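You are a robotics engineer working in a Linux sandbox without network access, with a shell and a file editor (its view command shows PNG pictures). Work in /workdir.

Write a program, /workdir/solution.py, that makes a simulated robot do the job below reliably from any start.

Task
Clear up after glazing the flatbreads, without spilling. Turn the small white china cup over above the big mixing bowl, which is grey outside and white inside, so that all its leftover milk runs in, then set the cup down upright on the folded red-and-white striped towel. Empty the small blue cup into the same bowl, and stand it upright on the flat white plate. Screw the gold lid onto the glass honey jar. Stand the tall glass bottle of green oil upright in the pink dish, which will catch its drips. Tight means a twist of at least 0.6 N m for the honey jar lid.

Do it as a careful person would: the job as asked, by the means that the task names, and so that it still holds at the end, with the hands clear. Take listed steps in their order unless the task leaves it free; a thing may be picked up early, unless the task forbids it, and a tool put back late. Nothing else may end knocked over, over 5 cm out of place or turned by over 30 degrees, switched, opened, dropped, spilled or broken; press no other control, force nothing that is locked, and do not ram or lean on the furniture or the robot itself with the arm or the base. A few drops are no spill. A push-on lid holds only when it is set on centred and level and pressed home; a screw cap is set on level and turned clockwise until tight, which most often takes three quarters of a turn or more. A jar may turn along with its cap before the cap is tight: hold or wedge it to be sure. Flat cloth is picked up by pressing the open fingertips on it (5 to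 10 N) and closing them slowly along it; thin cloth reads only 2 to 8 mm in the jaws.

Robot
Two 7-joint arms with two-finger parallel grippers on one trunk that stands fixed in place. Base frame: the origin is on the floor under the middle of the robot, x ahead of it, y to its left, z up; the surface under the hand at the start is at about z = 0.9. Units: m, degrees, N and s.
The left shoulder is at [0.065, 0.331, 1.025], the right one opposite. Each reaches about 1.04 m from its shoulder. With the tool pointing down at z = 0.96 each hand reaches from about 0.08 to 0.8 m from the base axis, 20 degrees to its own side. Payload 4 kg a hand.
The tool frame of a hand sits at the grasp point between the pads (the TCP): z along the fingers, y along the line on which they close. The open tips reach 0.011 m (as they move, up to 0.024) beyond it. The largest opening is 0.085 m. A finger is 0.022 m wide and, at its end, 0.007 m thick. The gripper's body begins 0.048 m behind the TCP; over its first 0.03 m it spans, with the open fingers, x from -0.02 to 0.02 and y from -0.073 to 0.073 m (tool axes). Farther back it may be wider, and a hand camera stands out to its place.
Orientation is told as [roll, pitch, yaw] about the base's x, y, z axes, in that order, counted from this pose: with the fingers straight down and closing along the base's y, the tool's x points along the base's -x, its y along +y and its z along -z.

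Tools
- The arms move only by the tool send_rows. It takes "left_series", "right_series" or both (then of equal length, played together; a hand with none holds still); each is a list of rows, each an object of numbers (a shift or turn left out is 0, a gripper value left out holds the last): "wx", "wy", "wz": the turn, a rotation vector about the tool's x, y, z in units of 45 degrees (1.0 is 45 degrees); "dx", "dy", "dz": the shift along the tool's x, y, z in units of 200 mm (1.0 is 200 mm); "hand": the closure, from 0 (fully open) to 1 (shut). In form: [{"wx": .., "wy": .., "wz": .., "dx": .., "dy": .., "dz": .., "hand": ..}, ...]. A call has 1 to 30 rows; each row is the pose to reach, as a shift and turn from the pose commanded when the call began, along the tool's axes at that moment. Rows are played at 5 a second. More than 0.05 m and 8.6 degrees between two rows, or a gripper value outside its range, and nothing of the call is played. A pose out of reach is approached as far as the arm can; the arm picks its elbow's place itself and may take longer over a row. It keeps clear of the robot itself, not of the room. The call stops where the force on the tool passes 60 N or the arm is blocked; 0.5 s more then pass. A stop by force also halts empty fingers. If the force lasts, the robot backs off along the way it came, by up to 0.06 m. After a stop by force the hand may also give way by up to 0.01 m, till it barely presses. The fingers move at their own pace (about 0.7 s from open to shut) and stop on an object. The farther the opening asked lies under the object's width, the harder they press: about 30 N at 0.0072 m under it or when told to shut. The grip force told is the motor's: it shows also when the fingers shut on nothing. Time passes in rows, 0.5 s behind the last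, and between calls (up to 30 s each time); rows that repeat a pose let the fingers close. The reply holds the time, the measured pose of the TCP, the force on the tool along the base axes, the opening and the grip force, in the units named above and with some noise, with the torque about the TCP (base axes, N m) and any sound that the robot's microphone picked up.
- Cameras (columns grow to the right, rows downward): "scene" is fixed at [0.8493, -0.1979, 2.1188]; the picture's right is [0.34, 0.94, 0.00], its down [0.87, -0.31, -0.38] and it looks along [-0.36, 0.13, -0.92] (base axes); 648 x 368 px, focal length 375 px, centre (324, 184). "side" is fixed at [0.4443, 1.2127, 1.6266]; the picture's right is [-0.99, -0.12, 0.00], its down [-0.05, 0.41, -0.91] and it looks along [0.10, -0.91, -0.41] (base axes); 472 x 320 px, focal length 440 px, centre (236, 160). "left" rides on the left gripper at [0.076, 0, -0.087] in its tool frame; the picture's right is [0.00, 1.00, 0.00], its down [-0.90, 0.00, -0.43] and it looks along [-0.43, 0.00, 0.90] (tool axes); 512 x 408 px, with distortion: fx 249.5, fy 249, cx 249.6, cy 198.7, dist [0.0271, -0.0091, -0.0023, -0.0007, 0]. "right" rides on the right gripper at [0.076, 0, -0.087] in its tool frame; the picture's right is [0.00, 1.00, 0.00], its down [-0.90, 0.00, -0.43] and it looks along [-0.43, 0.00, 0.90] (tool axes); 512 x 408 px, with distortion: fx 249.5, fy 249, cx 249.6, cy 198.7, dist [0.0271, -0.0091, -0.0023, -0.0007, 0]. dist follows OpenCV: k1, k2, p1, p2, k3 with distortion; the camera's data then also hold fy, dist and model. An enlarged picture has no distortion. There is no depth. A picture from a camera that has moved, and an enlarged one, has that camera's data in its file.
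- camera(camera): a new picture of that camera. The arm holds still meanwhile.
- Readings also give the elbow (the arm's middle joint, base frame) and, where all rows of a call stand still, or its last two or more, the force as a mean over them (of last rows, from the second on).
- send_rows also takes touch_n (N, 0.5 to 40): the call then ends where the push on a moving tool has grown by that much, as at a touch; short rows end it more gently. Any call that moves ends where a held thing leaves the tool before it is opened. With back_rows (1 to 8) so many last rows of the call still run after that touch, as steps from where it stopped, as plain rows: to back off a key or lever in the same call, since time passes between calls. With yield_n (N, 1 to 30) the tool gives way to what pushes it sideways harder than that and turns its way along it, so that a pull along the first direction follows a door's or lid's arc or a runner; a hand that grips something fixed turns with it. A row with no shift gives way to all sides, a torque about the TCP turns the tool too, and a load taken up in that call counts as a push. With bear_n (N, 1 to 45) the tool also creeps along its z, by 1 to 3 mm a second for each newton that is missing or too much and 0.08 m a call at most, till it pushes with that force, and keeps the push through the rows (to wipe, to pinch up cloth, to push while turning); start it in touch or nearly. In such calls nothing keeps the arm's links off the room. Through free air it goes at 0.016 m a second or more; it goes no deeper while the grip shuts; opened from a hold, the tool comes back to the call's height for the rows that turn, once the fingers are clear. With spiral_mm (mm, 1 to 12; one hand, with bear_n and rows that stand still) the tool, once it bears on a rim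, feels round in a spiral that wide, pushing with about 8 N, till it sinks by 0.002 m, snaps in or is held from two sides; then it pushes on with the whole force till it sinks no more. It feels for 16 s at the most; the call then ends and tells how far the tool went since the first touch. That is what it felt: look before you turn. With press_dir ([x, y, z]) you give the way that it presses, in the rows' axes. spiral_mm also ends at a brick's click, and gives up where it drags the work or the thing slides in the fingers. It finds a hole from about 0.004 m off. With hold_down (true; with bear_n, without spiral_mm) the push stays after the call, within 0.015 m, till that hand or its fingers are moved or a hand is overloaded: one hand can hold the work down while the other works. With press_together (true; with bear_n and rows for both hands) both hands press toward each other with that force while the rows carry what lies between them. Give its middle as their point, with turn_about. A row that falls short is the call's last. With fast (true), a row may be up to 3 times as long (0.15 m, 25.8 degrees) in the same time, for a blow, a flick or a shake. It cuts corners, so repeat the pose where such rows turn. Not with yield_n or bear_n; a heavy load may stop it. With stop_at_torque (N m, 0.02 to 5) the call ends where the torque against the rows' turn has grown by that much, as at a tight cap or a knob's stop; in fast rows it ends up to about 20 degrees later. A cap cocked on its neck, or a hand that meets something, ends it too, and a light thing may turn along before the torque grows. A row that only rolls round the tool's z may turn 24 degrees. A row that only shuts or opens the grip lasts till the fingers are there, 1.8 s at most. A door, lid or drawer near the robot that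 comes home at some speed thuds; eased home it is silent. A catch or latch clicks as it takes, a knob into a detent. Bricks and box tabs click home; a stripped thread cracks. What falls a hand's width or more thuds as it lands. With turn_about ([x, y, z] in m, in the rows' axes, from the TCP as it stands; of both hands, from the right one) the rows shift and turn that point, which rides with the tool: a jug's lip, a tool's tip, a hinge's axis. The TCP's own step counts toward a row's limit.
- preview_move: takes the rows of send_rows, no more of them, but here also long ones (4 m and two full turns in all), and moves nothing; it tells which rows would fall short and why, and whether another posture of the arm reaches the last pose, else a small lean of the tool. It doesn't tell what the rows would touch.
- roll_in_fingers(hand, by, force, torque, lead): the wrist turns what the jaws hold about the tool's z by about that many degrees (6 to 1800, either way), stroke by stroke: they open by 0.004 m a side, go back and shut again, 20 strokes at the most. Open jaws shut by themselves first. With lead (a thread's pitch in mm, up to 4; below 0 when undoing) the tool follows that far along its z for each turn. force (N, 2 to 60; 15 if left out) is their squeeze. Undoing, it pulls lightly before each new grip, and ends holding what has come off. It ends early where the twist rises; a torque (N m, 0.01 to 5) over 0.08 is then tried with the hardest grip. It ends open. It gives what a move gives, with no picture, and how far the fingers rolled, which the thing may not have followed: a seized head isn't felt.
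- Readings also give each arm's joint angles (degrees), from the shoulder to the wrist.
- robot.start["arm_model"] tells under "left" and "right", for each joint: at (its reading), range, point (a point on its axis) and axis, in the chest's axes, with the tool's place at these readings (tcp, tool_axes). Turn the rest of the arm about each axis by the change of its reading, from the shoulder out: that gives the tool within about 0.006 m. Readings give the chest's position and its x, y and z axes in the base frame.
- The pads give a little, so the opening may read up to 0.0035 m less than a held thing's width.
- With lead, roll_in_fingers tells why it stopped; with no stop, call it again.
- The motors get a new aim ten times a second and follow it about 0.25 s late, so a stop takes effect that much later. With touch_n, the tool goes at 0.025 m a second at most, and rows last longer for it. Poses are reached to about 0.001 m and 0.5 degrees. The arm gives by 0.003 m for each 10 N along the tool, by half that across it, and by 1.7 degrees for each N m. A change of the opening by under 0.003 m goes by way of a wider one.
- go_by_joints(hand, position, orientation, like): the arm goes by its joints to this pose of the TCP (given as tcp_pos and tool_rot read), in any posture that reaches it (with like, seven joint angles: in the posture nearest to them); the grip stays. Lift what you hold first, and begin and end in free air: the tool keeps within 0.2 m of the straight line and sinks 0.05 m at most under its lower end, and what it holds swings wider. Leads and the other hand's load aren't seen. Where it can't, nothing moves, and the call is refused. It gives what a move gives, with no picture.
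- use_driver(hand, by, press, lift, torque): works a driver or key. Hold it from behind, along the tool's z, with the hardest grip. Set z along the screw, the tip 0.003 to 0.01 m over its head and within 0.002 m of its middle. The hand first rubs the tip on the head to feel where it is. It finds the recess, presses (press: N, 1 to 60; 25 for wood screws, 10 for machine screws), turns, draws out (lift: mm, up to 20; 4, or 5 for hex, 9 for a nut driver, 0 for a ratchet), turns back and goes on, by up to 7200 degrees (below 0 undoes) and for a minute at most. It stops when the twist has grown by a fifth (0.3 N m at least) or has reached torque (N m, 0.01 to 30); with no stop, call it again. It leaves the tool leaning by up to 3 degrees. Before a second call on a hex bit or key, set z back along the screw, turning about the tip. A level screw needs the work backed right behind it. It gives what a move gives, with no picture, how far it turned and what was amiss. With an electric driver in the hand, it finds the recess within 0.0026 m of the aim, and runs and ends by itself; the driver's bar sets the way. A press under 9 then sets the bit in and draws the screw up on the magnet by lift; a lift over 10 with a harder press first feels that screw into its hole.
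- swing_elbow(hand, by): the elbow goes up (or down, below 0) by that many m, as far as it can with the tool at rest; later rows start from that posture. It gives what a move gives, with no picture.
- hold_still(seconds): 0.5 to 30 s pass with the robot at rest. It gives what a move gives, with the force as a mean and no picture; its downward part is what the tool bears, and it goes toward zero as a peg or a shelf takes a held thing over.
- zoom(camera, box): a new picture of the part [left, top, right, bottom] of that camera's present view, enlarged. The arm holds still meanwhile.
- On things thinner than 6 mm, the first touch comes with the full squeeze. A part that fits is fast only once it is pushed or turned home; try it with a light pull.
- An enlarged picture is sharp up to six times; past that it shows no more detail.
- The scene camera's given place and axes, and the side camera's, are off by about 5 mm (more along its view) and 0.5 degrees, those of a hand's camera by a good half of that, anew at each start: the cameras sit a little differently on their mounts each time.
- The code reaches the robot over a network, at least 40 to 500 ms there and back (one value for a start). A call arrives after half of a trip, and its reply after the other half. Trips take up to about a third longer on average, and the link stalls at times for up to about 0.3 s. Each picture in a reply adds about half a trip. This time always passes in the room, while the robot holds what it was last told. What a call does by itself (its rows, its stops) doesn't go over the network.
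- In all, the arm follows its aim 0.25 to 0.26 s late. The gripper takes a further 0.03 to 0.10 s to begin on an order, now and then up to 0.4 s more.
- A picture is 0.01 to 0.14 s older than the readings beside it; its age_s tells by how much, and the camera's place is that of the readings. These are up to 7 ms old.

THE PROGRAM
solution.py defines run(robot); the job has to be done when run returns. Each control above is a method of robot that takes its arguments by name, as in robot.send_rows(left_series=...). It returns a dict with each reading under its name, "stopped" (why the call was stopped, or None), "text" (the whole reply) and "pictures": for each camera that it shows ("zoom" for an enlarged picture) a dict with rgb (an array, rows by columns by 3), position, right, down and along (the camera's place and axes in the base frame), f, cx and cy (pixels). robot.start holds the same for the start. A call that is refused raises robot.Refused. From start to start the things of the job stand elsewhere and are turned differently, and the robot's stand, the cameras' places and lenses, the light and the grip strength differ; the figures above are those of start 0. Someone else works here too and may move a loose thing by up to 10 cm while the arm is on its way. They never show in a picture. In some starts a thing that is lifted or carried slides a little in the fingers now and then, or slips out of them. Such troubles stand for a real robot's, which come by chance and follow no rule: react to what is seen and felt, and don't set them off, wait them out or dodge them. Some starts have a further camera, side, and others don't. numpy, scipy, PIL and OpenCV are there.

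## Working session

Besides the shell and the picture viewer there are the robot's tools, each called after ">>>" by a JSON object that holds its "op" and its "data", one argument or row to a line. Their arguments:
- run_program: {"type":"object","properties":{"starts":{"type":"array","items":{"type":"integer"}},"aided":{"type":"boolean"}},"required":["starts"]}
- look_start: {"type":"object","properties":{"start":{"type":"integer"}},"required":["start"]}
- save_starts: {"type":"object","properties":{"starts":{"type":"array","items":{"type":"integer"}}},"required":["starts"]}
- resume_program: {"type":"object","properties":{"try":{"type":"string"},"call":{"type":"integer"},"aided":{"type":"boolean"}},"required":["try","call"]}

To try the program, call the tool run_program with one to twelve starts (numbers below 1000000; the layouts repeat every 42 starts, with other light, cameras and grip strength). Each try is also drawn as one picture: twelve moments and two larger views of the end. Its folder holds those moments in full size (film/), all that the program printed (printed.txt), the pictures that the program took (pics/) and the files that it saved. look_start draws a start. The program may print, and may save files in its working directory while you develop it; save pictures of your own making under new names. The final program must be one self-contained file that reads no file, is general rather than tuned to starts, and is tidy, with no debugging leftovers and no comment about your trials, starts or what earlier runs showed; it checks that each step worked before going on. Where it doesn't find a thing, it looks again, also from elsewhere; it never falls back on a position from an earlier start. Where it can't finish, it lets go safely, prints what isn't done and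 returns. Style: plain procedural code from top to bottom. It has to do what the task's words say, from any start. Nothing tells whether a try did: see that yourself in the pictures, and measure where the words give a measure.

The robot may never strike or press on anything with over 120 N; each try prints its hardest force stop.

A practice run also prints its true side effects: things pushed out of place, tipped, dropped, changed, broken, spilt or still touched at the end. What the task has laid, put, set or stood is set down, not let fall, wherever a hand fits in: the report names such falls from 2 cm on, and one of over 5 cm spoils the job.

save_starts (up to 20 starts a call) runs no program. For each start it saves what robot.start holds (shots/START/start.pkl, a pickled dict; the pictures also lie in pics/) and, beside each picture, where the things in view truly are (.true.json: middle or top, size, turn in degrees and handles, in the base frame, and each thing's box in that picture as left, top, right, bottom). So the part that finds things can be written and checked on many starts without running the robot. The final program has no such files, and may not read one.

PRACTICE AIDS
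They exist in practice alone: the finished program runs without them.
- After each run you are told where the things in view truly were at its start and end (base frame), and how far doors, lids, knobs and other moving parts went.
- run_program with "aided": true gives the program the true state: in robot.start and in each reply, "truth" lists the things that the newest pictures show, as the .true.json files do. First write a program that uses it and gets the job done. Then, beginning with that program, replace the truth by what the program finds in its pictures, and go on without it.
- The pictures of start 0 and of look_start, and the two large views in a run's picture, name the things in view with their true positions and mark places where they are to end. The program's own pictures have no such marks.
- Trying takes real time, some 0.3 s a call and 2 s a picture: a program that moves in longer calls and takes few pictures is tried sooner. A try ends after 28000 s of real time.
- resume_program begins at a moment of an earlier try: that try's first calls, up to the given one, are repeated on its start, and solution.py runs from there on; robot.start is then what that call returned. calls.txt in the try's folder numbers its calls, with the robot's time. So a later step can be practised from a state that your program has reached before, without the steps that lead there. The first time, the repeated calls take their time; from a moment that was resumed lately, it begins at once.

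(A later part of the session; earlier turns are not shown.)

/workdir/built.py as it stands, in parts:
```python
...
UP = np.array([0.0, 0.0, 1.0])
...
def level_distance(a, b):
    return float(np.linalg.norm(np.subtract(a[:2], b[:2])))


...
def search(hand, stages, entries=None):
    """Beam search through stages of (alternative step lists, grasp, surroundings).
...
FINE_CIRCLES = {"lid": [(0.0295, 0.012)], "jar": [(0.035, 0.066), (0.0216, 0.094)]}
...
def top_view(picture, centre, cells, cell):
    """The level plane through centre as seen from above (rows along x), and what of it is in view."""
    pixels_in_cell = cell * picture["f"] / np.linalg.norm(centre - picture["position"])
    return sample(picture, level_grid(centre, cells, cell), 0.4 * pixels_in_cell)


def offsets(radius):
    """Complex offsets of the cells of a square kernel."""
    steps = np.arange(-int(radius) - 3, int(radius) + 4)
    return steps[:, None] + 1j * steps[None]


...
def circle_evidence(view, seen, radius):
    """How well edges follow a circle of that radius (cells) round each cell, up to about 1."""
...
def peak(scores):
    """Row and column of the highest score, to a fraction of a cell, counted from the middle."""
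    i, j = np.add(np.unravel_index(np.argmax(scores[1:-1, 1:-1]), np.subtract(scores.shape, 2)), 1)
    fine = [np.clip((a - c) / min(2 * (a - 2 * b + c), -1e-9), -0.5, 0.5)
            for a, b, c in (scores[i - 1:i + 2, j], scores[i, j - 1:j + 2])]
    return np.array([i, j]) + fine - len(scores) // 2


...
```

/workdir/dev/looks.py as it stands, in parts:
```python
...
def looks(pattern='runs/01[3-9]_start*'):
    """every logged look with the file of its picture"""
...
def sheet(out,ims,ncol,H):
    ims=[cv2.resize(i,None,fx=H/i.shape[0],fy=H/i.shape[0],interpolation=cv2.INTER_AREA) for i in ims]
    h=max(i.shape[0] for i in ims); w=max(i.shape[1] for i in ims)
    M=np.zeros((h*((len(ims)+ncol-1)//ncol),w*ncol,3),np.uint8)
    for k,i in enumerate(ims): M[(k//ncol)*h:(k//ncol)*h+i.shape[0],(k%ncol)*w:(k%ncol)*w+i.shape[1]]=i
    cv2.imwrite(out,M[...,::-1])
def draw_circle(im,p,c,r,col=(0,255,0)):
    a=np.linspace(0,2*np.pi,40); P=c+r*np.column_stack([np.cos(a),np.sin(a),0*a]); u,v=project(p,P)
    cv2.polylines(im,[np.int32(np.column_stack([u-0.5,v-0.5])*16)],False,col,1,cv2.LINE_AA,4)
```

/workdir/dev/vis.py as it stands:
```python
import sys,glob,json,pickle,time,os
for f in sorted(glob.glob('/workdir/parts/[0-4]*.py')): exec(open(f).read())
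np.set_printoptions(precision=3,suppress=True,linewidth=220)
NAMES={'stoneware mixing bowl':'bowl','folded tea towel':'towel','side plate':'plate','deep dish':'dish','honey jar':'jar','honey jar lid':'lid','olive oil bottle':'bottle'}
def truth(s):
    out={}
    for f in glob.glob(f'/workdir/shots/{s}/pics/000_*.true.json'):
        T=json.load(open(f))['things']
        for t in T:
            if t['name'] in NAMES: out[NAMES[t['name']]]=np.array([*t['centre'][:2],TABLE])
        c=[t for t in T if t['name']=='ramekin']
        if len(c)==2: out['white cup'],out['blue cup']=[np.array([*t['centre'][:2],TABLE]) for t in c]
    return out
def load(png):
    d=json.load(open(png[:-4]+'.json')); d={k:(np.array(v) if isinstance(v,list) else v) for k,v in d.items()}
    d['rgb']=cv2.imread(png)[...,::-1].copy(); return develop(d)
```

>>> {"op": "resume_program", "data": {
  "try": "023_start180",
  "call": 118
}}

```text
start 180: the program ran to its end; ended at 390 s after 49 calls; force stops 0; side effects: honey jar/cap is still touched; picture: runs/030_start180/film.png
truly, at the start (base frame, m): ramekin middle [0.323, 0.292, 0.923], turned -72.0 degrees; stoneware mixing bowl middle [0.586, -0.175, 0.962], turned 93.0 degrees; folded tea towel middle [0.277, 0.059, 0.908], turned 175.0 degrees; ramekin middle [0.515, 0.206, 0.923], turned -141.0 degrees; side plate middle [0.872, 0.057, 0.91], turned -104.0 degrees; honey jar middle [0.391, -0.127, 0.948], turned 169.0 degrees; olive oil bottle middle [0.471, 0.388, 1.096], turned -5.0 degrees; deep dish middle [0.9, 0.311, 0.92], turned 180.0 degrees; honey jar lid middle [0.258, -0.15, 0.907], turned -180.0 degrees
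truly, at the end (base frame, m): ramekin middle [0.278, 0.051, 0.94], turned -123.0 degrees; stoneware mixing bowl middle [0.586, -0.175, 0.962], turned 93.0 degrees; folded tea towel middle [0.278, 0.058, 0.908], turned 174.0 degrees; ramekin middle [0.864, 0.06, 0.929], turned -156.0 degrees; side plate middle [0.872, 0.057, 0.91], turned -104.0 degrees; honey jar middle [0.411, -0.096, 0.948], turned 157.0 degrees; olive oil bottle middle [0.471, 0.388, 1.096], turned -5.0 degrees; deep dish middle [0.9, 0.311, 0.92], turned 180.0 degrees; honey jar lid middle [0.411, -0.096, 0.996], turned 160.0 degrees
f (3, 0)
touch [ 0.3993 -0.1198  1.0173] F [ 1.6 -0.5 -0.4] T [ 0.02 -0.01  0.  ] w 0.0593 t 264.1
stir 0.0020 [ 0.402  -0.1196  1.0104] F [ 0.2 -1.6  3.6] T [ 0.01 -0.1  -0.02] w 0.0593 t 270.4
press [ 0.4018 -0.1186  1.0103] F [-1.2 -2.2  7. ] T [-0.05 -0.05 -0.01] w 0.0593 t 272.2
--- off (0, 3)
touch [ 0.4015 -0.1155  1.0177] F [-0.4  0.5 -0.5] T [0.03 0.04 0.  ] w 0.0593 t 277.6
stir 0.0020 [ 0.4034 -0.1156  1.0164] F [ 0.1 -0.8  3. ] T [-0.07 -0.02 -0.02] w 0.0593 t 284.0
stir 0.0035 [ 0.4045 -0.1131  1.0165] F [ 0.9 -1.5  3.7] T [-0.09  0.   -0.01] w 0.0593 t 290.4
stir 0.0050 [ 0.4044 -0.112   1.0163] F [ 1.  -0.8  3.8] T [-0.04  0.04 -0.04] w 0.0593 t 296.7
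press [ 0.4042 -0.1117  1.0149] F [ 0.9 -0.7  5.5] T [-0.07  0.03  0.  ] w 0.0593 t 298.5
--- off (-3, 0)
touch [ 0.4015 -0.1111  1.0173] F [ 1.9 -0.7  0.6] T [-0.03 -0.03 -0.02] w 0.0593 t 303.7
stir 0.0020 [ 0.4034 -0.1106  1.0151] F [ 0.4 -0.2  2.9] T [-0.04  0.03  0.02] w 0.0593 t 310.0
stir 0.0035 [ 0.404  -0.1079  1.015 ] F [ 0.6 -1.6  2.5] T [-0.08 -0.04 -0.02] w 0.0593 t 316.4
stir 0.0050 [ 0.4053 -0.1077  1.015 ] F [ 0.  -1.3  2.7] T [-0.06  0.03  0.02] w 0.0593 t 322.7
press [ 0.4052 -0.1077  1.0142] F [ 0.2 -0.8  5.8] T [-0.13  0.   -0.01] w 0.0593 t 324.5
--- off (0, -3)
touch [ 0.4049 -0.1097  1.0166] F [ 0.1 -0.4 -0.9] T [ 0.03 -0.02 -0.01] w 0.0593 t 329.6
stir 0.0020 [ 0.4069 -0.1091  1.0141] F [-0.8 -1.2  2.5] T [-0.03  0.04 -0.02] w 0.0593 t 335.9
stir 0.0035 [ 0.4077 -0.1079  1.014 ] F [ 0.  -1.4  3.6] T [-0.07  0.01  0.  ] w 0.0593 t 342.3
stir 0.0050 [ 0.4086 -0.1048  1.0137] F [-0.2 -1.4  2.4] T [ 0.06 -0.03  0.  ] w 0.0593 t 348.6
press [ 0.4085 -0.1049  1.0135] F [ 1.  -1.8  7.1] T [0.09 0.01 0.02] w 0.0593 t 350.4
--- off (2, 2)
touch [ 0.4102 -0.1028  1.0155] F [-0.4 -0.1  0.2] T [-0.01 -0.02 -0.02] w 0.0593 t 355.6
stir 0.0020 [ 0.4111 -0.1023  1.0146] F [-0.2 -1.4  4.2] T [-0.02  0.06  0.01] w 0.0593 t 361.9
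stir 0.0035 [ 0.4134 -0.1004  1.0148] F [ 2.  -1.5  3.6] T [-0.09  0.    0.02] w 0.0593 t 368.2
stir 0.0050 [ 0.4138 -0.0986  1.0135] F [ 1.1 -2.1  2.2] T [ 0.03  0.01 -0.04] w 0.0593 t 374.6
press [ 0.4138 -0.0982  1.0135] F [ 0.3 -3.   6.9] T [0.02 0.02 0.  ] w 0.0593 t 376.4
--- off (-4, -2)
touch [ 0.4087 -0.0995  1.0218] F [-0.1  0.8 -0.3] T [0.01 0.01 0.01] w 0.0593 t 381.3
stir 0.0020 [ 0.4105 -0.099   1.0106] F [ 0.8 -1.3 -1.6] T [ 0.03 -0.1   0.01] w 0.0593 t 387.7
press [ 0.4099 -0.0974  1.01  ] F [-1.  -1.1  5.8] T [-0.03 -0.16 -0.03] w 0.0593 t 389.5
```

```bash
cd /workdir; head -12 runs/030_start180/printed.txt; cat runs/025_start180/printed.txt | tail -20;  cat runs/024_start147/printed.txt | tail -20
```

```text
--- off (0, 0)
touch [ 0.3937 -0.1238  1.0175] F [-0.2  1.2  0.6] T [ 0.01  0.01 -0.01] w 0.0593 t 238.1
stir 0.0020 [ 0.3956 -0.1232  1.0173] F [ 1.  -2.1  3.4] T [-0.02  0.04 -0.01] w 0.0593 t 244.5
stir 0.0035 [ 0.396  -0.1202  1.0163] F [-0.2 -1.1  3. ] T [-0.09  0.01 -0.01] w 0.0593 t 250.8
stir 0.0050 [ 0.3971 -0.1206  1.0102] F [ 0.8 -1.4  4.1] T [0.   0.02 0.01] w 0.0593 t 257.2
press [ 0.3971 -0.1206  1.0101] F [ 0.1 -1.2  7.4] T [-0.03  0.04 -0.03] w 0.0593 t 258.9
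--- off (3, 0)
touch [ 0.3993 -0.1198  1.0173] F [ 1.6 -0.5 -0.4] T [ 0.02 -0.01  0.  ] w 0.0593 t 264.1
stir 0.0020 [ 0.402  -0.1196  1.0104] F [ 0.2 -1.6  3.6] T [ 0.01 -0.1  -0.02] w 0.0593 t 270.4
press [ 0.4018 -0.1186  1.0103] F [-1.2 -2.2  7. ] T [-0.05 -0.05 -0.01] w 0.0593 t 272.2
--- off (0, 3)
touch [ 0.4015 -0.1155  1.0177] F [-0.4  0.5 -0.5] T [0.03 0.04 0.  ] w 0.0593 t 277.6
[0.3936, -0.1239, 1.0173]
255.5 [0.3929, -0.1283, 1.0125] [0.5, 0.2, -134.9] [2.5, 0.9, 8.7] 0.0593 {'the right tool went since the first touch': [-0.001, -0.005, -0.0026]} None
257.4 [0.3924, -0.1291, 1.0125] [0.3, 0.0, -174.9] [-0.6, 0.2, 7.0] 0.0593 {} None
260.3 [0.3926, -0.1289, 1.0125] [-0.1, 0.4, 105.4] [-0.4, -1.2, 11.1] 0.0593 {} None
[0.3198, -0.4195, 1.0175]
212.0 [0.3178, -0.4219, 1.0098] [0.1, -0.1, 70.2] [0.6, -0.8, 0.4] 0.059 {'the right tool went since the first touch': [-0.0022, -0.0017, -0.0074], 'stopped in row 1 (right hand)': 'it sank and bears again, or is held from two sides; the commanded pose is now the measured one'} stopped in row 1 (right hand): it sank and bears again, or is held from two sides; the commanded pose is now the measured one
213.7 [0.3192, -0.4208, 1.0096] [0.1, -0.1, 30.3] [-0.1, 1.8, 7.7] 0.059 {} None
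216.3 [0.3204, -0.4215, 1.0085] [0.0, 0.0, -49.5] [0.9, -0.1, 9.6] 0.059 {} None
```

```bash
cd /workdir; cat > /tmp/liderr.py <<'EOF'
import re,glob,json,numpy as np
for run in sorted(glob.glob('runs/0[12]*')):
    try: L=open(run+'/log.txt').read().split('\n')
    except: continue
    obs=[];az=None;g=None;z=None
    for i,l in enumerate(L):
        m=re.search(r' r (\[[^\]]*\]) F',l)
        if m: az=eval(m[1])[2]+180
        if 'look fine' in l: obs.append((l.split()[2],complex(*map(float,re.search(r'err \[(.*?)\]',l)[1].split())),np.exp(1j*np.radians(az))))
        if 'grip/set_fingers' in l and len(obs)==2 and g is None: g=np.exp(1j*np.radians(az))
        if 'set_lid_on/lower' in l and z is None: z=eval(re.search(r' p (\[.*?\])',l)[1])[2]; break
    if len(obs)<3 or z is None or g is None: continue
    (_,a,ta),(_,b,tb),(_,j,tj)=obs[:3]
    e=(a-b)/(ta-tb); le=b-e*tb; je=j-e*tj
    along=(le/g).real
    mis=je-along*tj
    print(run[5:].ljust(15),'turn %4.0f'%np.degrees(np.angle(tb/ta)),'cam %5.1f %5.1f'%(e.real,e.imag),' lid %5.1f %5.1f'%(le.real,le.imag),'along %4.1f'%along,' jar %5.1f %5.1f (tool %4.1f %4.1f)'%(je.real,je.imag,(je/tj).real,(je/tj).imag),'mis %4.1f'%abs(mis),'z %.1f'%(z*1000-1000))
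EOF
python3 /tmp/liderr.py; sed -n '/^def fine_spot/,/^def /p' parts/4*.py
```

```text
013_start0      turn -110 cam   0.5  -0.4  lid  -0.8   0.5 along  0.2  jar  -1.0   0.4 (tool -0.6  0.8) mis  1.2 z 9.3
013_start12     turn  110 cam   1.9   0.4  lid   1.0  -0.3 along  0.5  jar   1.1  -0.1 (tool  0.6 -0.9) mis  0.9 z 10.3
013_start17     turn  110 cam   6.0  -1.2  lid  -1.2  -0.6 along -0.8  jar  -1.7  -0.5 (tool -1.7  0.1) mis  1.0 z 2.9
013_start21     turn  110 cam  -0.8   0.2  lid   0.4  -1.1 along  0.0  jar   0.1  -1.1 (tool -0.8  0.7) mis  1.1 z 9.7
013_start3      turn  110 cam   1.3  -1.0  lid  -0.1  -1.0 along  1.0  jar   0.2  -0.9 (tool  1.0  0.1) mis  0.1 z 10.1
013_start30     turn  110 cam   3.8   0.6  lid   0.8   0.4 along -0.4  jar   0.6  -0.1 (tool -0.0 -0.6) mis  0.7 z 16.7
013_start39     turn  110 cam   0.4   0.2  lid  -0.8   0.6 along  0.4  jar  -1.0   0.9 (tool  0.7 -1.1) mis  1.1 z 9.0
013_start8      turn  110 cam   4.7   2.1  lid  -1.0   0.7 along  1.0  jar  -1.2   0.6 (tool -0.3  1.2) mis  1.8 z 15.9
014_start101    turn  110 cam  -2.3   0.3  lid   0.0   1.4 along  1.4  jar  -0.3   1.7 (tool  0.3  1.7) mis  2.0 z 16.8
014_start106    turn  110 cam   5.0   1.8  lid  -0.8   0.4 along  0.9  jar  -0.7   0.2 (tool  0.7  0.1) mis  0.2 z 17.4
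014_start111    turn  110 cam   2.0  -3.7  lid  -2.5  -1.7 along -1.5  jar  -2.9   0.6 (tool -2.0  2.1) mis  2.2 z 16.5
014_start117    turn -110 cam   2.3  -0.1  lid  -0.2   0.2 along  0.0  jar  -0.8   0.6 (tool -0.6  0.8) mis  1.0 z 17.8
014_start124    turn  110 cam   4.1  -5.0  lid   0.7  -0.7 along -0.9  jar   0.3  -0.8 (tool -0.4 -0.8) mis  0.9 z 9.6
014_start84     turn -110 cam  -2.7  -0.6  lid  -0.7  -1.0 along -1.2  jar  -1.1  -1.1 (tool -1.4 -0.6) mis  0.6 z 10.3
014_start87     turn  110 cam   1.4  -2.1  lid  -0.7  -0.3 along  0.5  jar  -0.8  -0.4 (tool  0.9 -0.0) mis  0.4 z 9.2
014_start89     turn  110 cam  -0.6  -0.2  lid   0.9  -0.6 along -0.2  jar   0.7  -0.5 (tool  0.4 -0.7) mis  0.9 z 17.0
014_start92     turn  110 cam   3.5   2.8  lid  -0.1  -1.0 along -0.6  jar  -0.0  -1.2 (tool -1.2 -0.2) mis  0.7 z 16.6
014_start94     turn  110 cam  -2.2  -0.7  lid   0.7  -0.4 along -0.8  jar   0.9  -0.3 (tool -0.4 -0.9) mis  1.0 z 9.6
014_start96     turn  110 cam  -1.1  -2.1  lid  -1.2   0.1 along -0.4  jar  -1.4   0.1 (tool -0.9  1.0) mis  1.1 z 17.5
022_start141    turn  110 cam  -0.7  -2.6  lid  -0.8   0.4 along  0.6  jar  -1.0   0.9 (tool  1.0 -0.9) mis  1.0 z 16.2
022_start145    turn  110 cam  -4.2  -1.9  lid  -0.8   0.3 along  0.7  jar  -1.3   0.4 (tool -0.2  1.4) mis  1.6 z 10.1
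022_start146    turn  110 cam  -3.5   2.3  lid   0.6   0.0 along -0.4  jar   0.5   0.0 (tool -0.5  0.2) mis  0.2 z 3.5
022_start147    turn  110 cam  -0.5   0.1  lid   2.7  -1.1 along  1.9  jar   0.9   0.7 (tool -1.0  0.6) mis  3.0 z 16.8
022_start152    turn  110 cam  -0.0  -2.8  lid   0.9  -0.1 along -0.8  jar   0.7   0.1 (tool -0.7 -0.1) mis  0.2 z 9.4
022_start154    turn  110 cam   2.7   2.3  lid  -0.8   0.7 along -0.0  jar  -1.3   0.7 (tool -1.2  0.9) mis  1.5 z 10.0
022_start155    turn  150 cam   3.5   4.0  lid  -0.6  -0.6 along -0.7  jar  -0.7  -0.8 (tool -0.9 -0.6) mis  0.6 z 8.9
022_start157    turn  110 cam  -2.7  -3.3  lid  -0.9  -0.8 along -0.7  jar  -0.9  -0.8 (tool -1.2 -0.1) mis  0.5 z 9.4
022_start160    turn -110 cam   0.8  -0.5  lid   1.0  -0.9 along  0.5  jar   0.5  -1.1 (tool  1.0 -0.6) mis  0.8 z 4.8
022_start5023   turn  110 cam  -0.2   2.9  lid  -0.6   0.2 along  0.5  jar  -0.9  -0.2 (tool -0.6  0.7) mis  1.3 z 9.3
022_start5040   turn -110 cam  -0.4   0.4  lid   0.3  -0.8 along -0.5  jar   0.1  -0.3 (tool -0.0 -0.3) mis  0.6 z 9.9
022_start5063   turn  110 cam  -2.0  -1.4  lid  -0.1   1.1 along  1.0  jar  -0.5   1.1 (tool  0.8  0.9) mis  0.9 z 9.8
023_start150    turn  110 cam  -0.8  -1.5  lid  -0.5   0.2 along  0.5  jar  -0.9  -0.2 (tool -0.5  0.7) mis  1.3 z 16.7
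023_start157    turn  110 cam  -2.6  -3.1  lid  -0.7  -1.0 along -0.9  jar  -0.6  -1.1 (tool -1.2 -0.5) mis  0.6 z 9.6
023_start158    turn  110 cam  -6.6   0.2  lid   0.5  -0.6 along -0.7  jar   1.1  -0.8 (tool -0.9 -1.0) mis  1.0 z 16.7
023_start160    turn -110 cam   0.4  -0.5  lid   1.1  -0.8 along  0.3  jar   0.9  -1.2 (tool  1.3 -0.8) mis  1.3 z 9.4
023_start161    turn  110 cam   0.7  -1.2  lid  -0.4   1.0 along  1.1  jar  -0.5   0.8 (tool  0.8  0.5) mis  0.6 z 11.0
023_start162    turn -110 cam  -1.5   2.6  lid   0.9   0.6 along  1.1  jar   1.1   0.6 (tool  0.9  0.8) mis  0.8 z 16.8
023_start163    turn  110 cam   1.1   0.6  lid   0.4   0.0 along  0.1  jar   0.3  -0.0 (tool -0.1  0.3) mis  0.3 z 9.6
023_start164    turn  110 cam  -0.9  -0.1  lid  -0.7   0.4 along  0.5  jar  -1.2   0.3 (tool -0.8  0.9) mis  1.6 z 9.3
023_start165    turn  110 cam   1.0  -4.0  lid   0.6  -0.4 along -0.7  jar   0.6  -0.3 (tool -0.0 -0.6) mis  0.9 z 17.3
023_start167    turn  110 cam  -1.7   3.7  lid   0.5  -0.9 along -0.9  jar   0.6  -0.7 (tool -0.2 -0.9) mis  1.1 z 9.4
023_start172    turn -110 cam   0.8  -0.2  lid   0.4  -0.7 along -0.4  jar   0.3  -0.6 (tool  0.1 -0.6) mis  0.8 z 9.8
023_start180    turn  110 cam  -4.2   0.2  lid   1.4  -3.6 along -2.7  jar   1.5   2.7 (tool  3.0  0.8) mis  5.7 z 16.8
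def fine_spot(name, picture, near):
    """The middle of the lid or jar to a fraction of a millimetre, and its score."""
    cell = 0.0003
    cells = int(0.052 / cell)
    views = [(top_view(picture, near + height * UP, cells, cell), radius / cell) for radius, height in FINE_CIRCLES[name]]
    scores = np.mean([np.max([circle_evidence(*view, scale * radius) for scale in np.linspace(0.96, 1.04, 11)], axis=0)
                      for view, radius in views], axis=0)
    scores[np.abs(offsets(cells - 3)) * cell > 0.012] = -1
    return near + np.append(peak(scores) * cell, 0), float(scores.max())


# ---------------------------------------------------------------- finding the things

CUPS = ("white cup", "blue cup")
FAIR_SCORE, SURE_SCORE = 0.45, 0.62
BARELY_BLUE = 0.16
STRAY = 0.13   # how far from its last place a thing is looked for


def held_names():
```

```bash
cd /workdir; ls runs/023_start180/pics | sed -n '1,200p' | grep -E "^1(0|1)" | head -30; grep -n FINE_CIRCLES parts/*.py | head -2; sed -n '/^def circle_evidence/,/^def /p' parts/40*.py; sed -n '/^def enlarge/,/^def /p' parts/4*.py; grep '"fine"' runs/023_start180/looks.jsonl | cut -c1-200;  grep '"fine"' runs/022_start147/looks.jsonl | cut -c1-200; cat dev/looks.py
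```

```text
101_right.json
101_right.png
103_zoom.json
103_zoom.png
113_zoom.json
113_zoom.png
114_zoom.json
114_zoom.png
115_zoom.json
115_zoom.png
116_zoom.json
116_zoom.png
117_zoom.json
117_zoom.png
118_zoom.json
118_zoom.png
parts/40_vision.py:15:FINE_CIRCLES = {"lid": [(0.0295, 0.012)], "jar": [(0.035, 0.066), (0.0216, 0.094)]}
parts/40_vision.py:201:    views = [(top_view(picture, near + height * UP, cells, cell), radius / cell) for radius, height in FINE_CIRCLES[name]]
def circle_evidence(view, seen, radius):
    """How well edges follow a circle of that radius (cells) round each cell, up to about 1."""
    smooth = cv2.GaussianBlur(np.log(view), (0, 0), 0.8)
    slope = np.gradient(smooth, axis=0) + 1j * np.gradient(smooth, axis=1)
    edges = seen * (slope ** 2).mean(2) / ((np.abs(slope) ** 2).mean(2) + 0.008 ** 2)
    offset = offsets(radius)
    ring = np.exp(-0.5 * ((np.abs(offset) - radius) / 0.7) ** 2)
    ring /= ring.sum()
    normals = ring * np.exp(2j * np.angle(offset))
    return (gather(edges.real, normals.real) + gather(edges.imag, normals.imag)) / np.maximum(gather(seen, ring), 0.6)


def tint(kind, view, cell):
def enlarge(camera, picture, sought, foot, half, top):
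    """An enlarged picture of the space round a place, or None if that is out of the camera's view."""
    corners = foot + np.array([[x, y, z] for x in (-half, half) for y in (-half, half) for z in (0, top)])
    rows, columns = picture["rgb"].shape[:2]
    pixels = np.clip(np.column_stack(project(picture, corners)), 0, [columns, rows]).astype(int)
    if np.ptp(pixels, axis=0).min() < 16:
        return None
    return photograph(camera, sought, [*pixels.min(0).tolist(), *pixels.max(0).tolist()])


def others_than(name, shift=0.0):
{"kind": "fine", "name": "lid", "n": 103, "cam": "rightZ", "near": [0.25603937026322876, -0.14586367679471843, 0.9], "reach": 0.012, "truth": {"bowl": [0.586, -0.175, 0.9, 0], "towel": [0.278, 0.058, 
{"kind": "fine", "name": "lid", "n": 106, "cam": "rightZ", "near": [0.25603937026322876, -0.14586367679471843, 0.9], "reach": 0.012, "truth": {"bowl": [0.586, -0.175, 0.9, 0], "towel": [0.278, 0.058, 
{"kind": "fine", "name": "jar", "n": 115, "cam": "rightZ", "near": [0.38745049653417546, -0.12592201478893988, 0.9], "reach": 0.012, "truth": {"bowl": [0.586, -0.175, 0.9, 0], "towel": [0.278, 0.058, 
{"kind": "fine", "name": "lid", "n": 101, "cam": "rightZ", "near": [0.23748444138372918, -0.2532465132178987, 0.9], "reach": 0.012, "truth": {"bowl": [0.599, -0.238, 0.9, 0], "towel": [0.32, -0.093, 0
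{"kind": "fine", "name": "lid", "n": 104, "cam": "rightZ", "near": [0.23748444138372918, -0.2532465132178987, 0.9], "reach": 0.012, "truth": {"bowl": [0.599, -0.238, 0.9, 0], "towel": [0.32, -0.093, 0
{"kind": "fine", "name": "jar", "n": 115, "cam": "rightZ", "near": [0.3226288207569562, -0.4192872009079231, 0.9], "reach": 0.012, "truth": {"bowl": [0.599, -0.238, 0.9, 0], "towel": [0.32, -0.093, 0.
{"kind": "fine", "name": "jar", "n": 125, "cam": "rightZ", "near": [0.319880156518045, -0.41789620418335477, 0.9], "reach": 0.012, "truth": {"bowl": [0.599, -0.238, 0.9, 0], "towel": [0.32, -0.093, 0.
{"kind": "fine", "name": "jar", "n": 135, "cam": "rightZ", "near": [0.32045388903804645, -0.41591749181067617, 0.9], "reach": 0.012, "truth": {"bowl": [0.599, -0.238, 0.9, 0], "towel": [0.32, -0.093, 
exec(open('/workdir/dev/vis.py').read())
def looks(pattern='runs/01[3-9]_start*'):
    """every logged look with the file of its picture"""
    out=[]
    for run in sorted(glob.glob(pattern)):
        if not os.path.exists(run+'/looks.jsonl'): continue
        calls=[l.split() for l in open(run+'/calls.txt')]
        pics=[f for f in sorted(glob.glob(run+'/pics/*.png')) if not os.path.basename(f).startswith('000')]
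        files=dict(zip([int(c[0]) for c in calls if c[3] in('camera','zoom')],pics))
        for l in open(run+'/looks.jsonl'):
            d=json.loads(l); d.update(run=run,s=int(run.split('start')[1]),file=files.get(d['n']),near=np.array(d['near']))
            d['true']=np.array([*d['truth'][d['name']][:2],d['near'][2]])
            if d['file']: out.append(d)
    return out
def sheet(out,ims,ncol,H):
    ims=[cv2.resize(i,None,fx=H/i.shape[0],fy=H/i.shape[0],interpolation=cv2.INTER_AREA) for i in ims]
    h=max(i.shape[0] for i in ims); w=max(i.shape[1] for i in ims)
    M=np.zeros((h*((len(ims)+ncol-1)//ncol),w*ncol,3),np.uint8)
    for k,i in enumerate(ims): M[(k//ncol)*h:(k//ncol)*h+i.shape[0],(k%ncol)*w:(k%ncol)*w+i.shape[1]]=i
    cv2.imwrite(out,M[...,::-1])
def draw_circle(im,p,c,r,col=(0,255,0)):
    a=np.linspace(0,2*np.pi,40); P=c+r*np.column_stack([np.cos(a),np.sin(a),0*a]); u,v=project(p,P)
    cv2.polylines(im,[np.int32(np.column_stack([u-0.5,v-0.5])*16)],False,col,1,cv2.LINE_AA,4)
```

```bash
cd /workdir; cat dev/vis.py | head -20; cat > /tmp/fl.py <<'EOF'
exec(open('/workdir/dev/looks.py').read())
ims=[]
for pat in ('runs/023_start180','runs/022_start147','runs/023_start163'):
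    for d in [d for d in looks(pat) if d['kind']=='fine'][:3]:
        p=load(d['file']); im=p['rgb'].copy()
        for r,h in FINE_CIRCLES[d['name']]:
            draw_circle(im,p,np.array(d['place'])+h*UP,r)
        ims.append(im); print(d['file'],im.shape)
sheet('v/fine.png',ims,3,440)
EOF
python3 /tmp/fl.py
```

```text
import sys,glob,json,pickle,time,os
for f in sorted(glob.glob('/workdir/parts/[0-4]*.py')): exec(open(f).read())
np.set_printoptions(precision=3,suppress=True,linewidth=220)
NAMES={'stoneware mixing bowl':'bowl','folded tea towel':'towel','side plate':'plate','deep dish':'dish','honey jar':'jar','honey jar lid':'lid','olive oil bottle':'bottle'}
def truth(s):
    out={}
    for f in glob.glob(f'/workdir/shots/{s}/pics/000_*.true.json'):
        T=json.load(open(f))['things']
        for t in T:
            if t['name'] in NAMES: out[NAMES[t['name']]]=np.array([*t['centre'][:2],TABLE])
        c=[t for t in T if t['name']=='ramekin']
        if len(c)==2: out['white cup'],out['blue cup']=[np.array([*t['centre'][:2],TABLE]) for t in c]
    return out
def load(png):
    d=json.load(open(png[:-4]+'.json')); d={k:(np.array(v) if isinstance(v,list) else v) for k,v in d.items()}
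    d['rgb']=cv2.imread(png)[...,::-1].copy(); return develop(d)
runs/023_start180/pics/125_zoom.png (410, 512, 3)
runs/023_start180/pics/129_zoom.png (410, 512, 3)
runs/023_start180/pics/139_zoom.png (410, 512, 3)
runs/022_start147/pics/121_zoom.png (410, 512, 3)
runs/022_start147/pics/125_zoom.png (410, 512, 3)
runs/022_start147/pics/137_zoom.png (410, 512, 3)
runs/023_start163/pics/130_zoom.png (410, 512, 3)
runs/023_start163/pics/133_zoom.png (410, 512, 3)
runs/023_start163/pics/143_zoom.png (410, 512, 3)
```

View /workdir/v/fine.png

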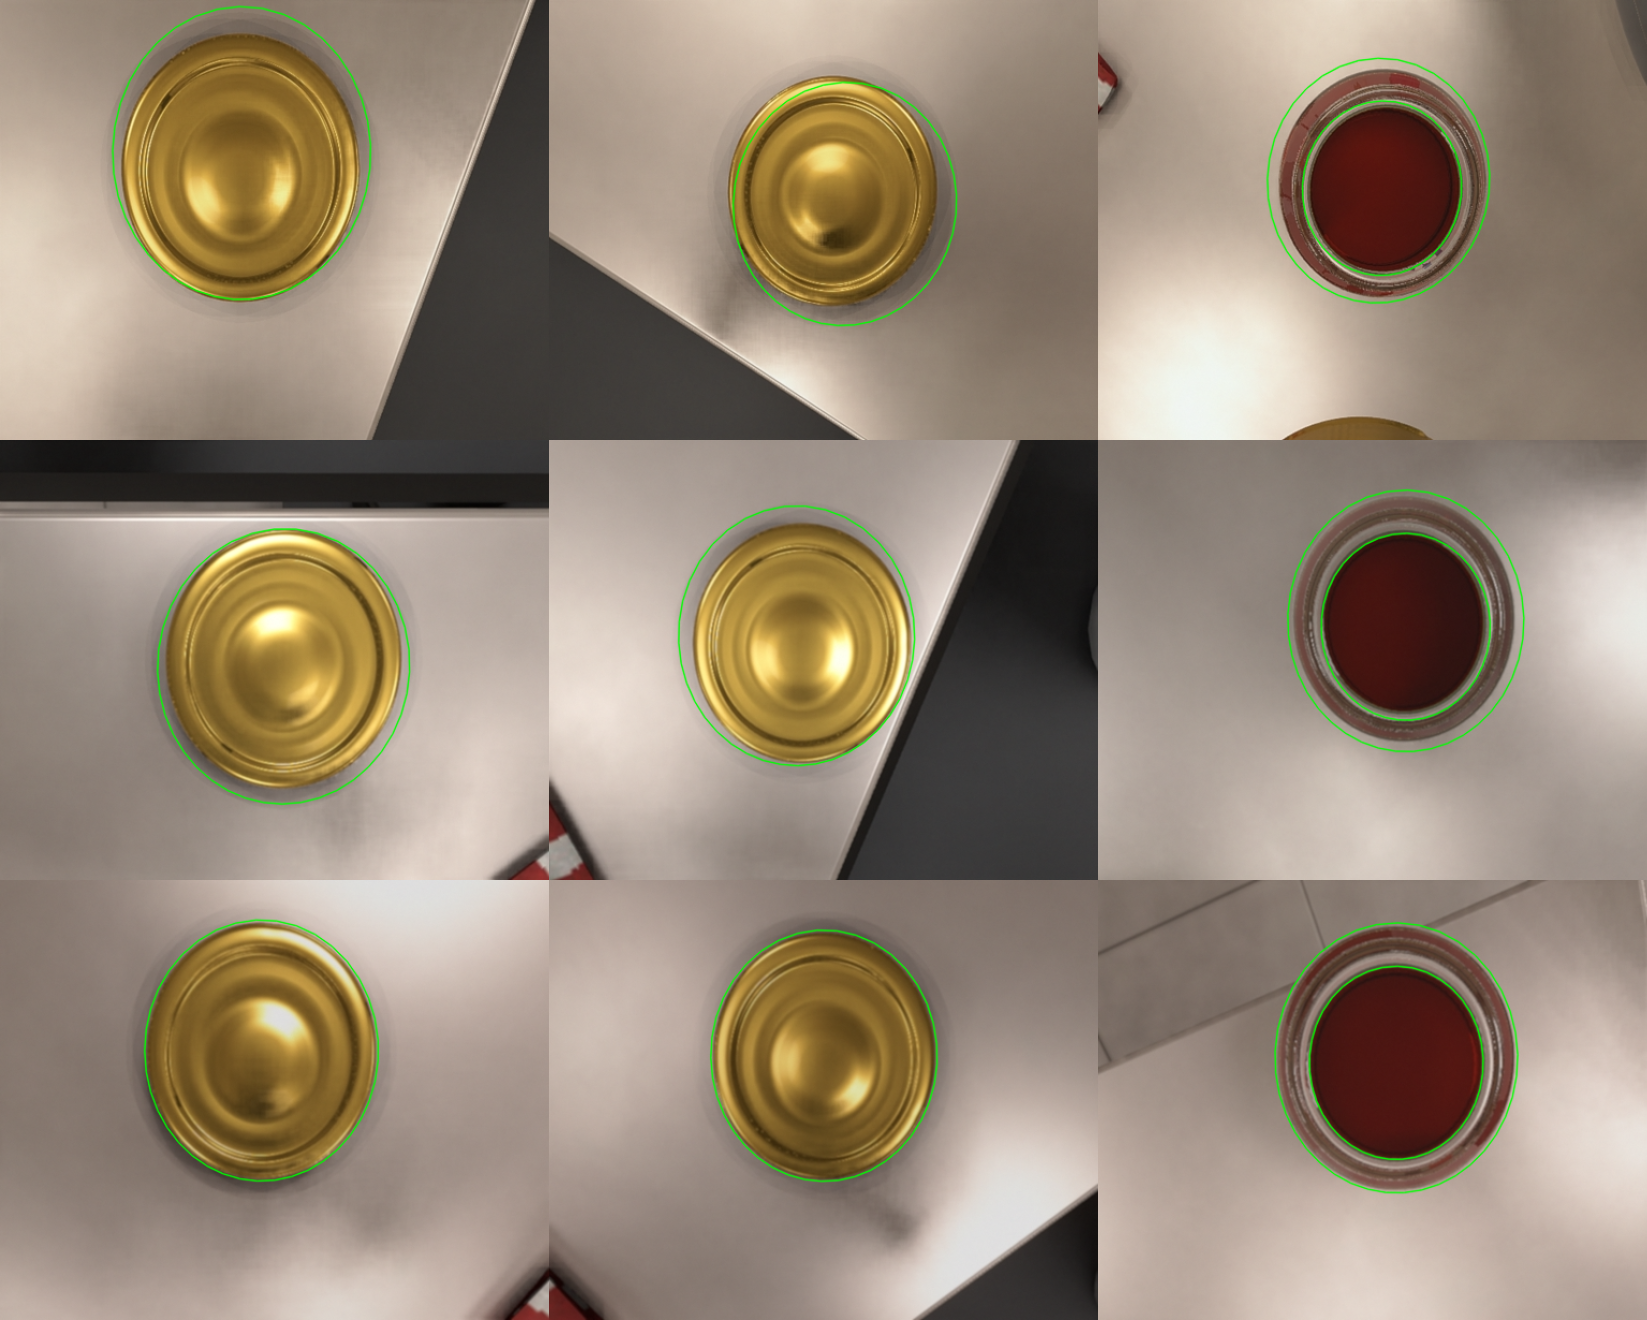

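```bash
cd /workdir; cat > dev/t_fine.py <<'EOF'
exec(open('/workdir/dev/looks.py').read())
import re
def fine2(name,picture,near,scales):
    cell = 0.0003
    cells = int(0.052 / cell)
    views = [(top_view(picture, near + height * UP, cells, cell), radius / cell) for radius, height in FINE_CIRCLES[name]]
    per=[np.array([circle_evidence(*view, scale * radius) for scale in scales]) for view, radius in views]
    scores=np.mean([p.max(0) for p in per],axis=0)
    scores[np.abs(offsets(cells - 3)) * cell > 0.012] = -1
    i=np.unravel_index(scores.argmax(),scores.shape)
    return near + np.append(peak(scores) * cell, 0), float(scores.max()), [scales[p[:,i[0],i[1]].argmax()] for p in per]
runs={}
for d in looks(sys.argv[1]):
    if d['kind']=='fine': runs.setdefault(d['run'],[]).append(d)
for run,ds in runs.items():
    if len(ds)<3: continue
    obs=[];txt=''
    for d in ds[:3]:
        p=load(d['file']); pl,sc,s=fine2(d['name'],p,d['near'],np.arange(0.86,1.101,0.008))
        e=(pl-d['true'])*1000; t=complex(*p['right'][:2]); obs.append((complex(*e[:2]),t/abs(t)))
        txt+=' %.2f/'%sc+','.join('%.2f'%x for x in s)+'(%.1f)'%(1000*level_distance(pl,np.array(d['place'])))
    (a,ta),(b,tb),(j,tj)=obs; e=(a-b)/(ta-tb); le=b-e*tb; je=j-e*tj
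    print(run[5:].ljust(14),txt,' lid %4.1f %4.1f jar %4.1f %4.1f'%(le.real,le.imag,je.real,je.imag),flush=True)
EOF
export OMP_NUM_THREADS=1; (python3 dev/t_fine.py 'runs/01[34]_*' > /tmp/a.txt &  python3 dev/t_fine.py 'runs/02[23]_*' > /tmp/b.txt; wait); cat /tmp/a.txt /tmp/b.txt
```

```text
013_start0      0.97/0.96(0.0) 0.99/0.96(0.1) 0.98/0.96,0.97(0.0)  lid -0.9  0.5 jar -1.0  0.4
013_start12     0.97/0.99(0.0) 0.98/0.99(0.0) 0.99/0.99,1.00(0.0)  lid  1.0 -0.2 jar  1.1 -0.1
013_start17     0.97/1.00(0.0) 0.98/1.00(0.0) 0.98/0.99,1.01(0.0)  lid -1.2 -0.6 jar -1.7 -0.5
013_start21     0.98/0.98(0.0) 0.97/0.98(0.0) 0.99/0.97,0.98(0.0)  lid  0.4 -1.1 jar  0.1 -1.1
013_start3      0.96/0.96(0.0) 0.98/0.96(0.0) 0.98/0.96,0.97(0.1)  lid -0.1 -1.0 jar  0.1 -1.0
013_start30     0.97/0.97(0.0) 0.98/0.97(0.0) 0.98/0.96,0.98(0.1)  lid  0.8  0.4 jar  0.6 -0.1
013_start39     0.97/0.96(0.0) 0.96/0.97(0.0) 0.98/0.96,0.97(0.0)  lid -0.8  0.6 jar -0.9  0.9
013_start8      0.98/0.99(0.0) 0.99/0.99(0.0) 0.99/0.98,1.00(0.0)  lid -1.0  0.7 jar -1.2  0.6
014_start101    0.96/0.97(0.0) 0.97/0.97(0.0) 0.96/0.96,1.00(0.0)  lid  0.0  1.4 jar -0.3  1.7
014_start106    0.97/0.97(0.0) 0.98/0.97(0.0) 0.98/0.96,0.98(0.0)  lid -0.8  0.3 jar -0.7  0.2
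014_start111    0.97/0.94(4.6) 0.98/0.94(0.2) 0.97/0.94,0.96(0.3)  lid -0.3  0.0 jar -0.5 -0.2
014_start114    0.96/0.96(0.1) 0.97/0.96(0.0) 0.98/0.97(0.0)  lid -1.4 -0.1 jar -0.8 -1.7
014_start117    0.97/1.00(0.0) 0.98/1.00(0.0) 0.98/0.98,1.00(0.1)  lid -0.2  0.2 jar -0.6  0.6
014_start124    0.97/0.99(0.0) 0.98/0.99(0.0) 0.98/0.98,1.00(0.0)  lid  0.7 -0.7 jar  0.2 -0.9
014_start84     0.97/0.94(0.3) 0.97/0.94(0.2) 0.98/0.94,0.96(0.6)  lid -0.9 -0.8 jar -0.9 -0.5
014_start87     0.98/0.99(0.0) 0.98/0.99(0.0) 0.99/0.98,1.00(0.0)  lid -0.7 -0.2 jar -0.8 -0.4
014_start89     0.97/0.97(0.0) 0.99/0.98(0.0) 0.99/0.97,0.98(0.1)  lid  0.9 -0.6 jar  0.8 -0.4
014_start92     0.97/1.03(0.1) 0.98/1.04(0.0) 0.99/1.02,1.03(0.1)  lid -0.2 -0.9 jar -0.0 -1.2
014_start94     0.96/0.96(0.1) 0.98/0.96(0.0) 0.98/0.96,0.97(0.0)  lid  0.6 -0.4 jar  0.9 -0.3
014_start96     0.97/0.98(0.0) 0.98/0.98(0.0) 0.99/0.97,0.98(0.0)  lid -1.2  0.1 jar -1.4  0.1
022_start141    0.94/0.99(0.1) 0.95/1.00(0.0) 0.96/0.98,1.01(0.0)  lid -0.7  0.4 jar -1.0  0.9
022_start145    0.96/0.98(0.0) 0.97/0.98(0.0) 0.98/0.97,0.99(0.0)  lid -0.8  0.3 jar -1.3  0.3
022_start146    0.98/1.00(0.0) 0.98/1.00(0.0) 0.96/0.98,1.03(0.2)  lid  0.7 -0.0 jar  0.3 -0.1
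022_start147    0.97/0.93(2.0) 0.99/0.93(1.9) 0.99/0.93,0.94(0.9)  lid  0.6 -0.6 jar  0.5 -0.1
022_start152    0.98/1.00(0.1) 0.97/1.00(0.0) 0.98/0.99,1.00(0.0)  lid  0.9 -0.1 jar  0.8  0.1
022_start154    0.98/1.00(0.0) 0.97/0.99(0.0) 0.97/0.98,0.99(0.1)  lid -0.9  0.7 jar -1.4  0.6
022_start155    0.97/0.98(0.0) 0.98/0.98(0.0) 0.99/0.97,0.98(0.0)  lid -0.6 -0.6 jar -0.6 -0.8
022_start157    0.97/0.97(0.1) 0.98/0.97(0.0) 0.99/0.96,0.97(0.0)  lid -0.9 -0.8 jar -1.0 -0.7
022_start160    0.97/0.98(0.0) 0.96/0.98(0.0) 0.97/0.97,0.99(0.0)  lid  1.0 -0.9 jar  0.6 -1.1
022_start5023   0.97/0.97(0.0) 0.98/0.97(0.1) 0.99/0.96,0.97(0.1)  lid -0.6  0.2 jar -1.0 -0.1
022_start5040   0.96/0.96(0.1) 0.98/0.96(0.0) 0.98/0.96,0.98(0.0)  lid  0.3 -0.8 jar  0.1 -0.2
022_start5063   0.97/0.97(0.0) 0.98/0.98(0.1) 0.99/0.96,0.99(0.0)  lid -0.1  1.1 jar -0.4  1.2
023_start150    0.96/1.00(0.0) 0.97/1.00(0.0) 0.98/1.00,1.00(0.0)  lid -0.5  0.2 jar -0.9 -0.2
023_start157    0.97/0.96(0.0) 0.98/0.97(0.0) 0.98/0.96,0.97(0.1)  lid -0.7 -1.0 jar -0.7 -1.0
023_start158    0.98/0.96(0.1) 0.94/0.94(0.2) 0.98/0.96,0.96(0.1)  lid  0.7 -0.8 jar  1.3 -1.0
023_start160    0.97/0.98(0.0) 0.96/0.98(0.0) 0.97/0.97,0.99(0.0)  lid  1.1 -0.8 jar  1.0 -1.2
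023_start161    0.97/1.00(0.0) 0.98/1.00(0.0) 0.98/0.99,1.00(0.1)  lid -0.4  1.0 jar -0.5  0.7
023_start162    0.97/0.99(0.0) 0.97/0.99(0.0) 0.98/0.97,0.99(0.0)  lid  1.0  0.6 jar  1.0  0.5
023_start163    0.97/0.98(0.1) 0.98/0.98(0.1) 0.99/0.97,0.99(0.1)  lid  0.4  0.1 jar  0.3  0.1
023_start164    0.97/0.96(0.0) 0.98/0.96(0.0) 0.98/0.96,0.98(0.1)  lid -0.6  0.5 jar -1.2  0.3
023_start165    0.97/0.99(0.0) 0.98/1.00(0.0) 0.98/0.99,1.00(0.0)  lid  0.6 -0.5 jar  0.5 -0.3
023_start167    0.97/0.99(0.0) 0.98/0.99(0.0) 0.99/0.98,0.99(0.1)  lid  0.5 -0.9 jar  0.6 -0.6
023_start172    0.97/0.98(0.0) 0.98/0.98(0.0) 0.97/0.98,0.99(0.0)  lid  0.4 -0.8 jar  0.2 -0.6
023_start180    0.98/0.93(2.7) 0.96/0.92(4.9) 0.97/0.93,0.94(1.0)  lid  1.0  0.6 jar  0.7  1.1
```

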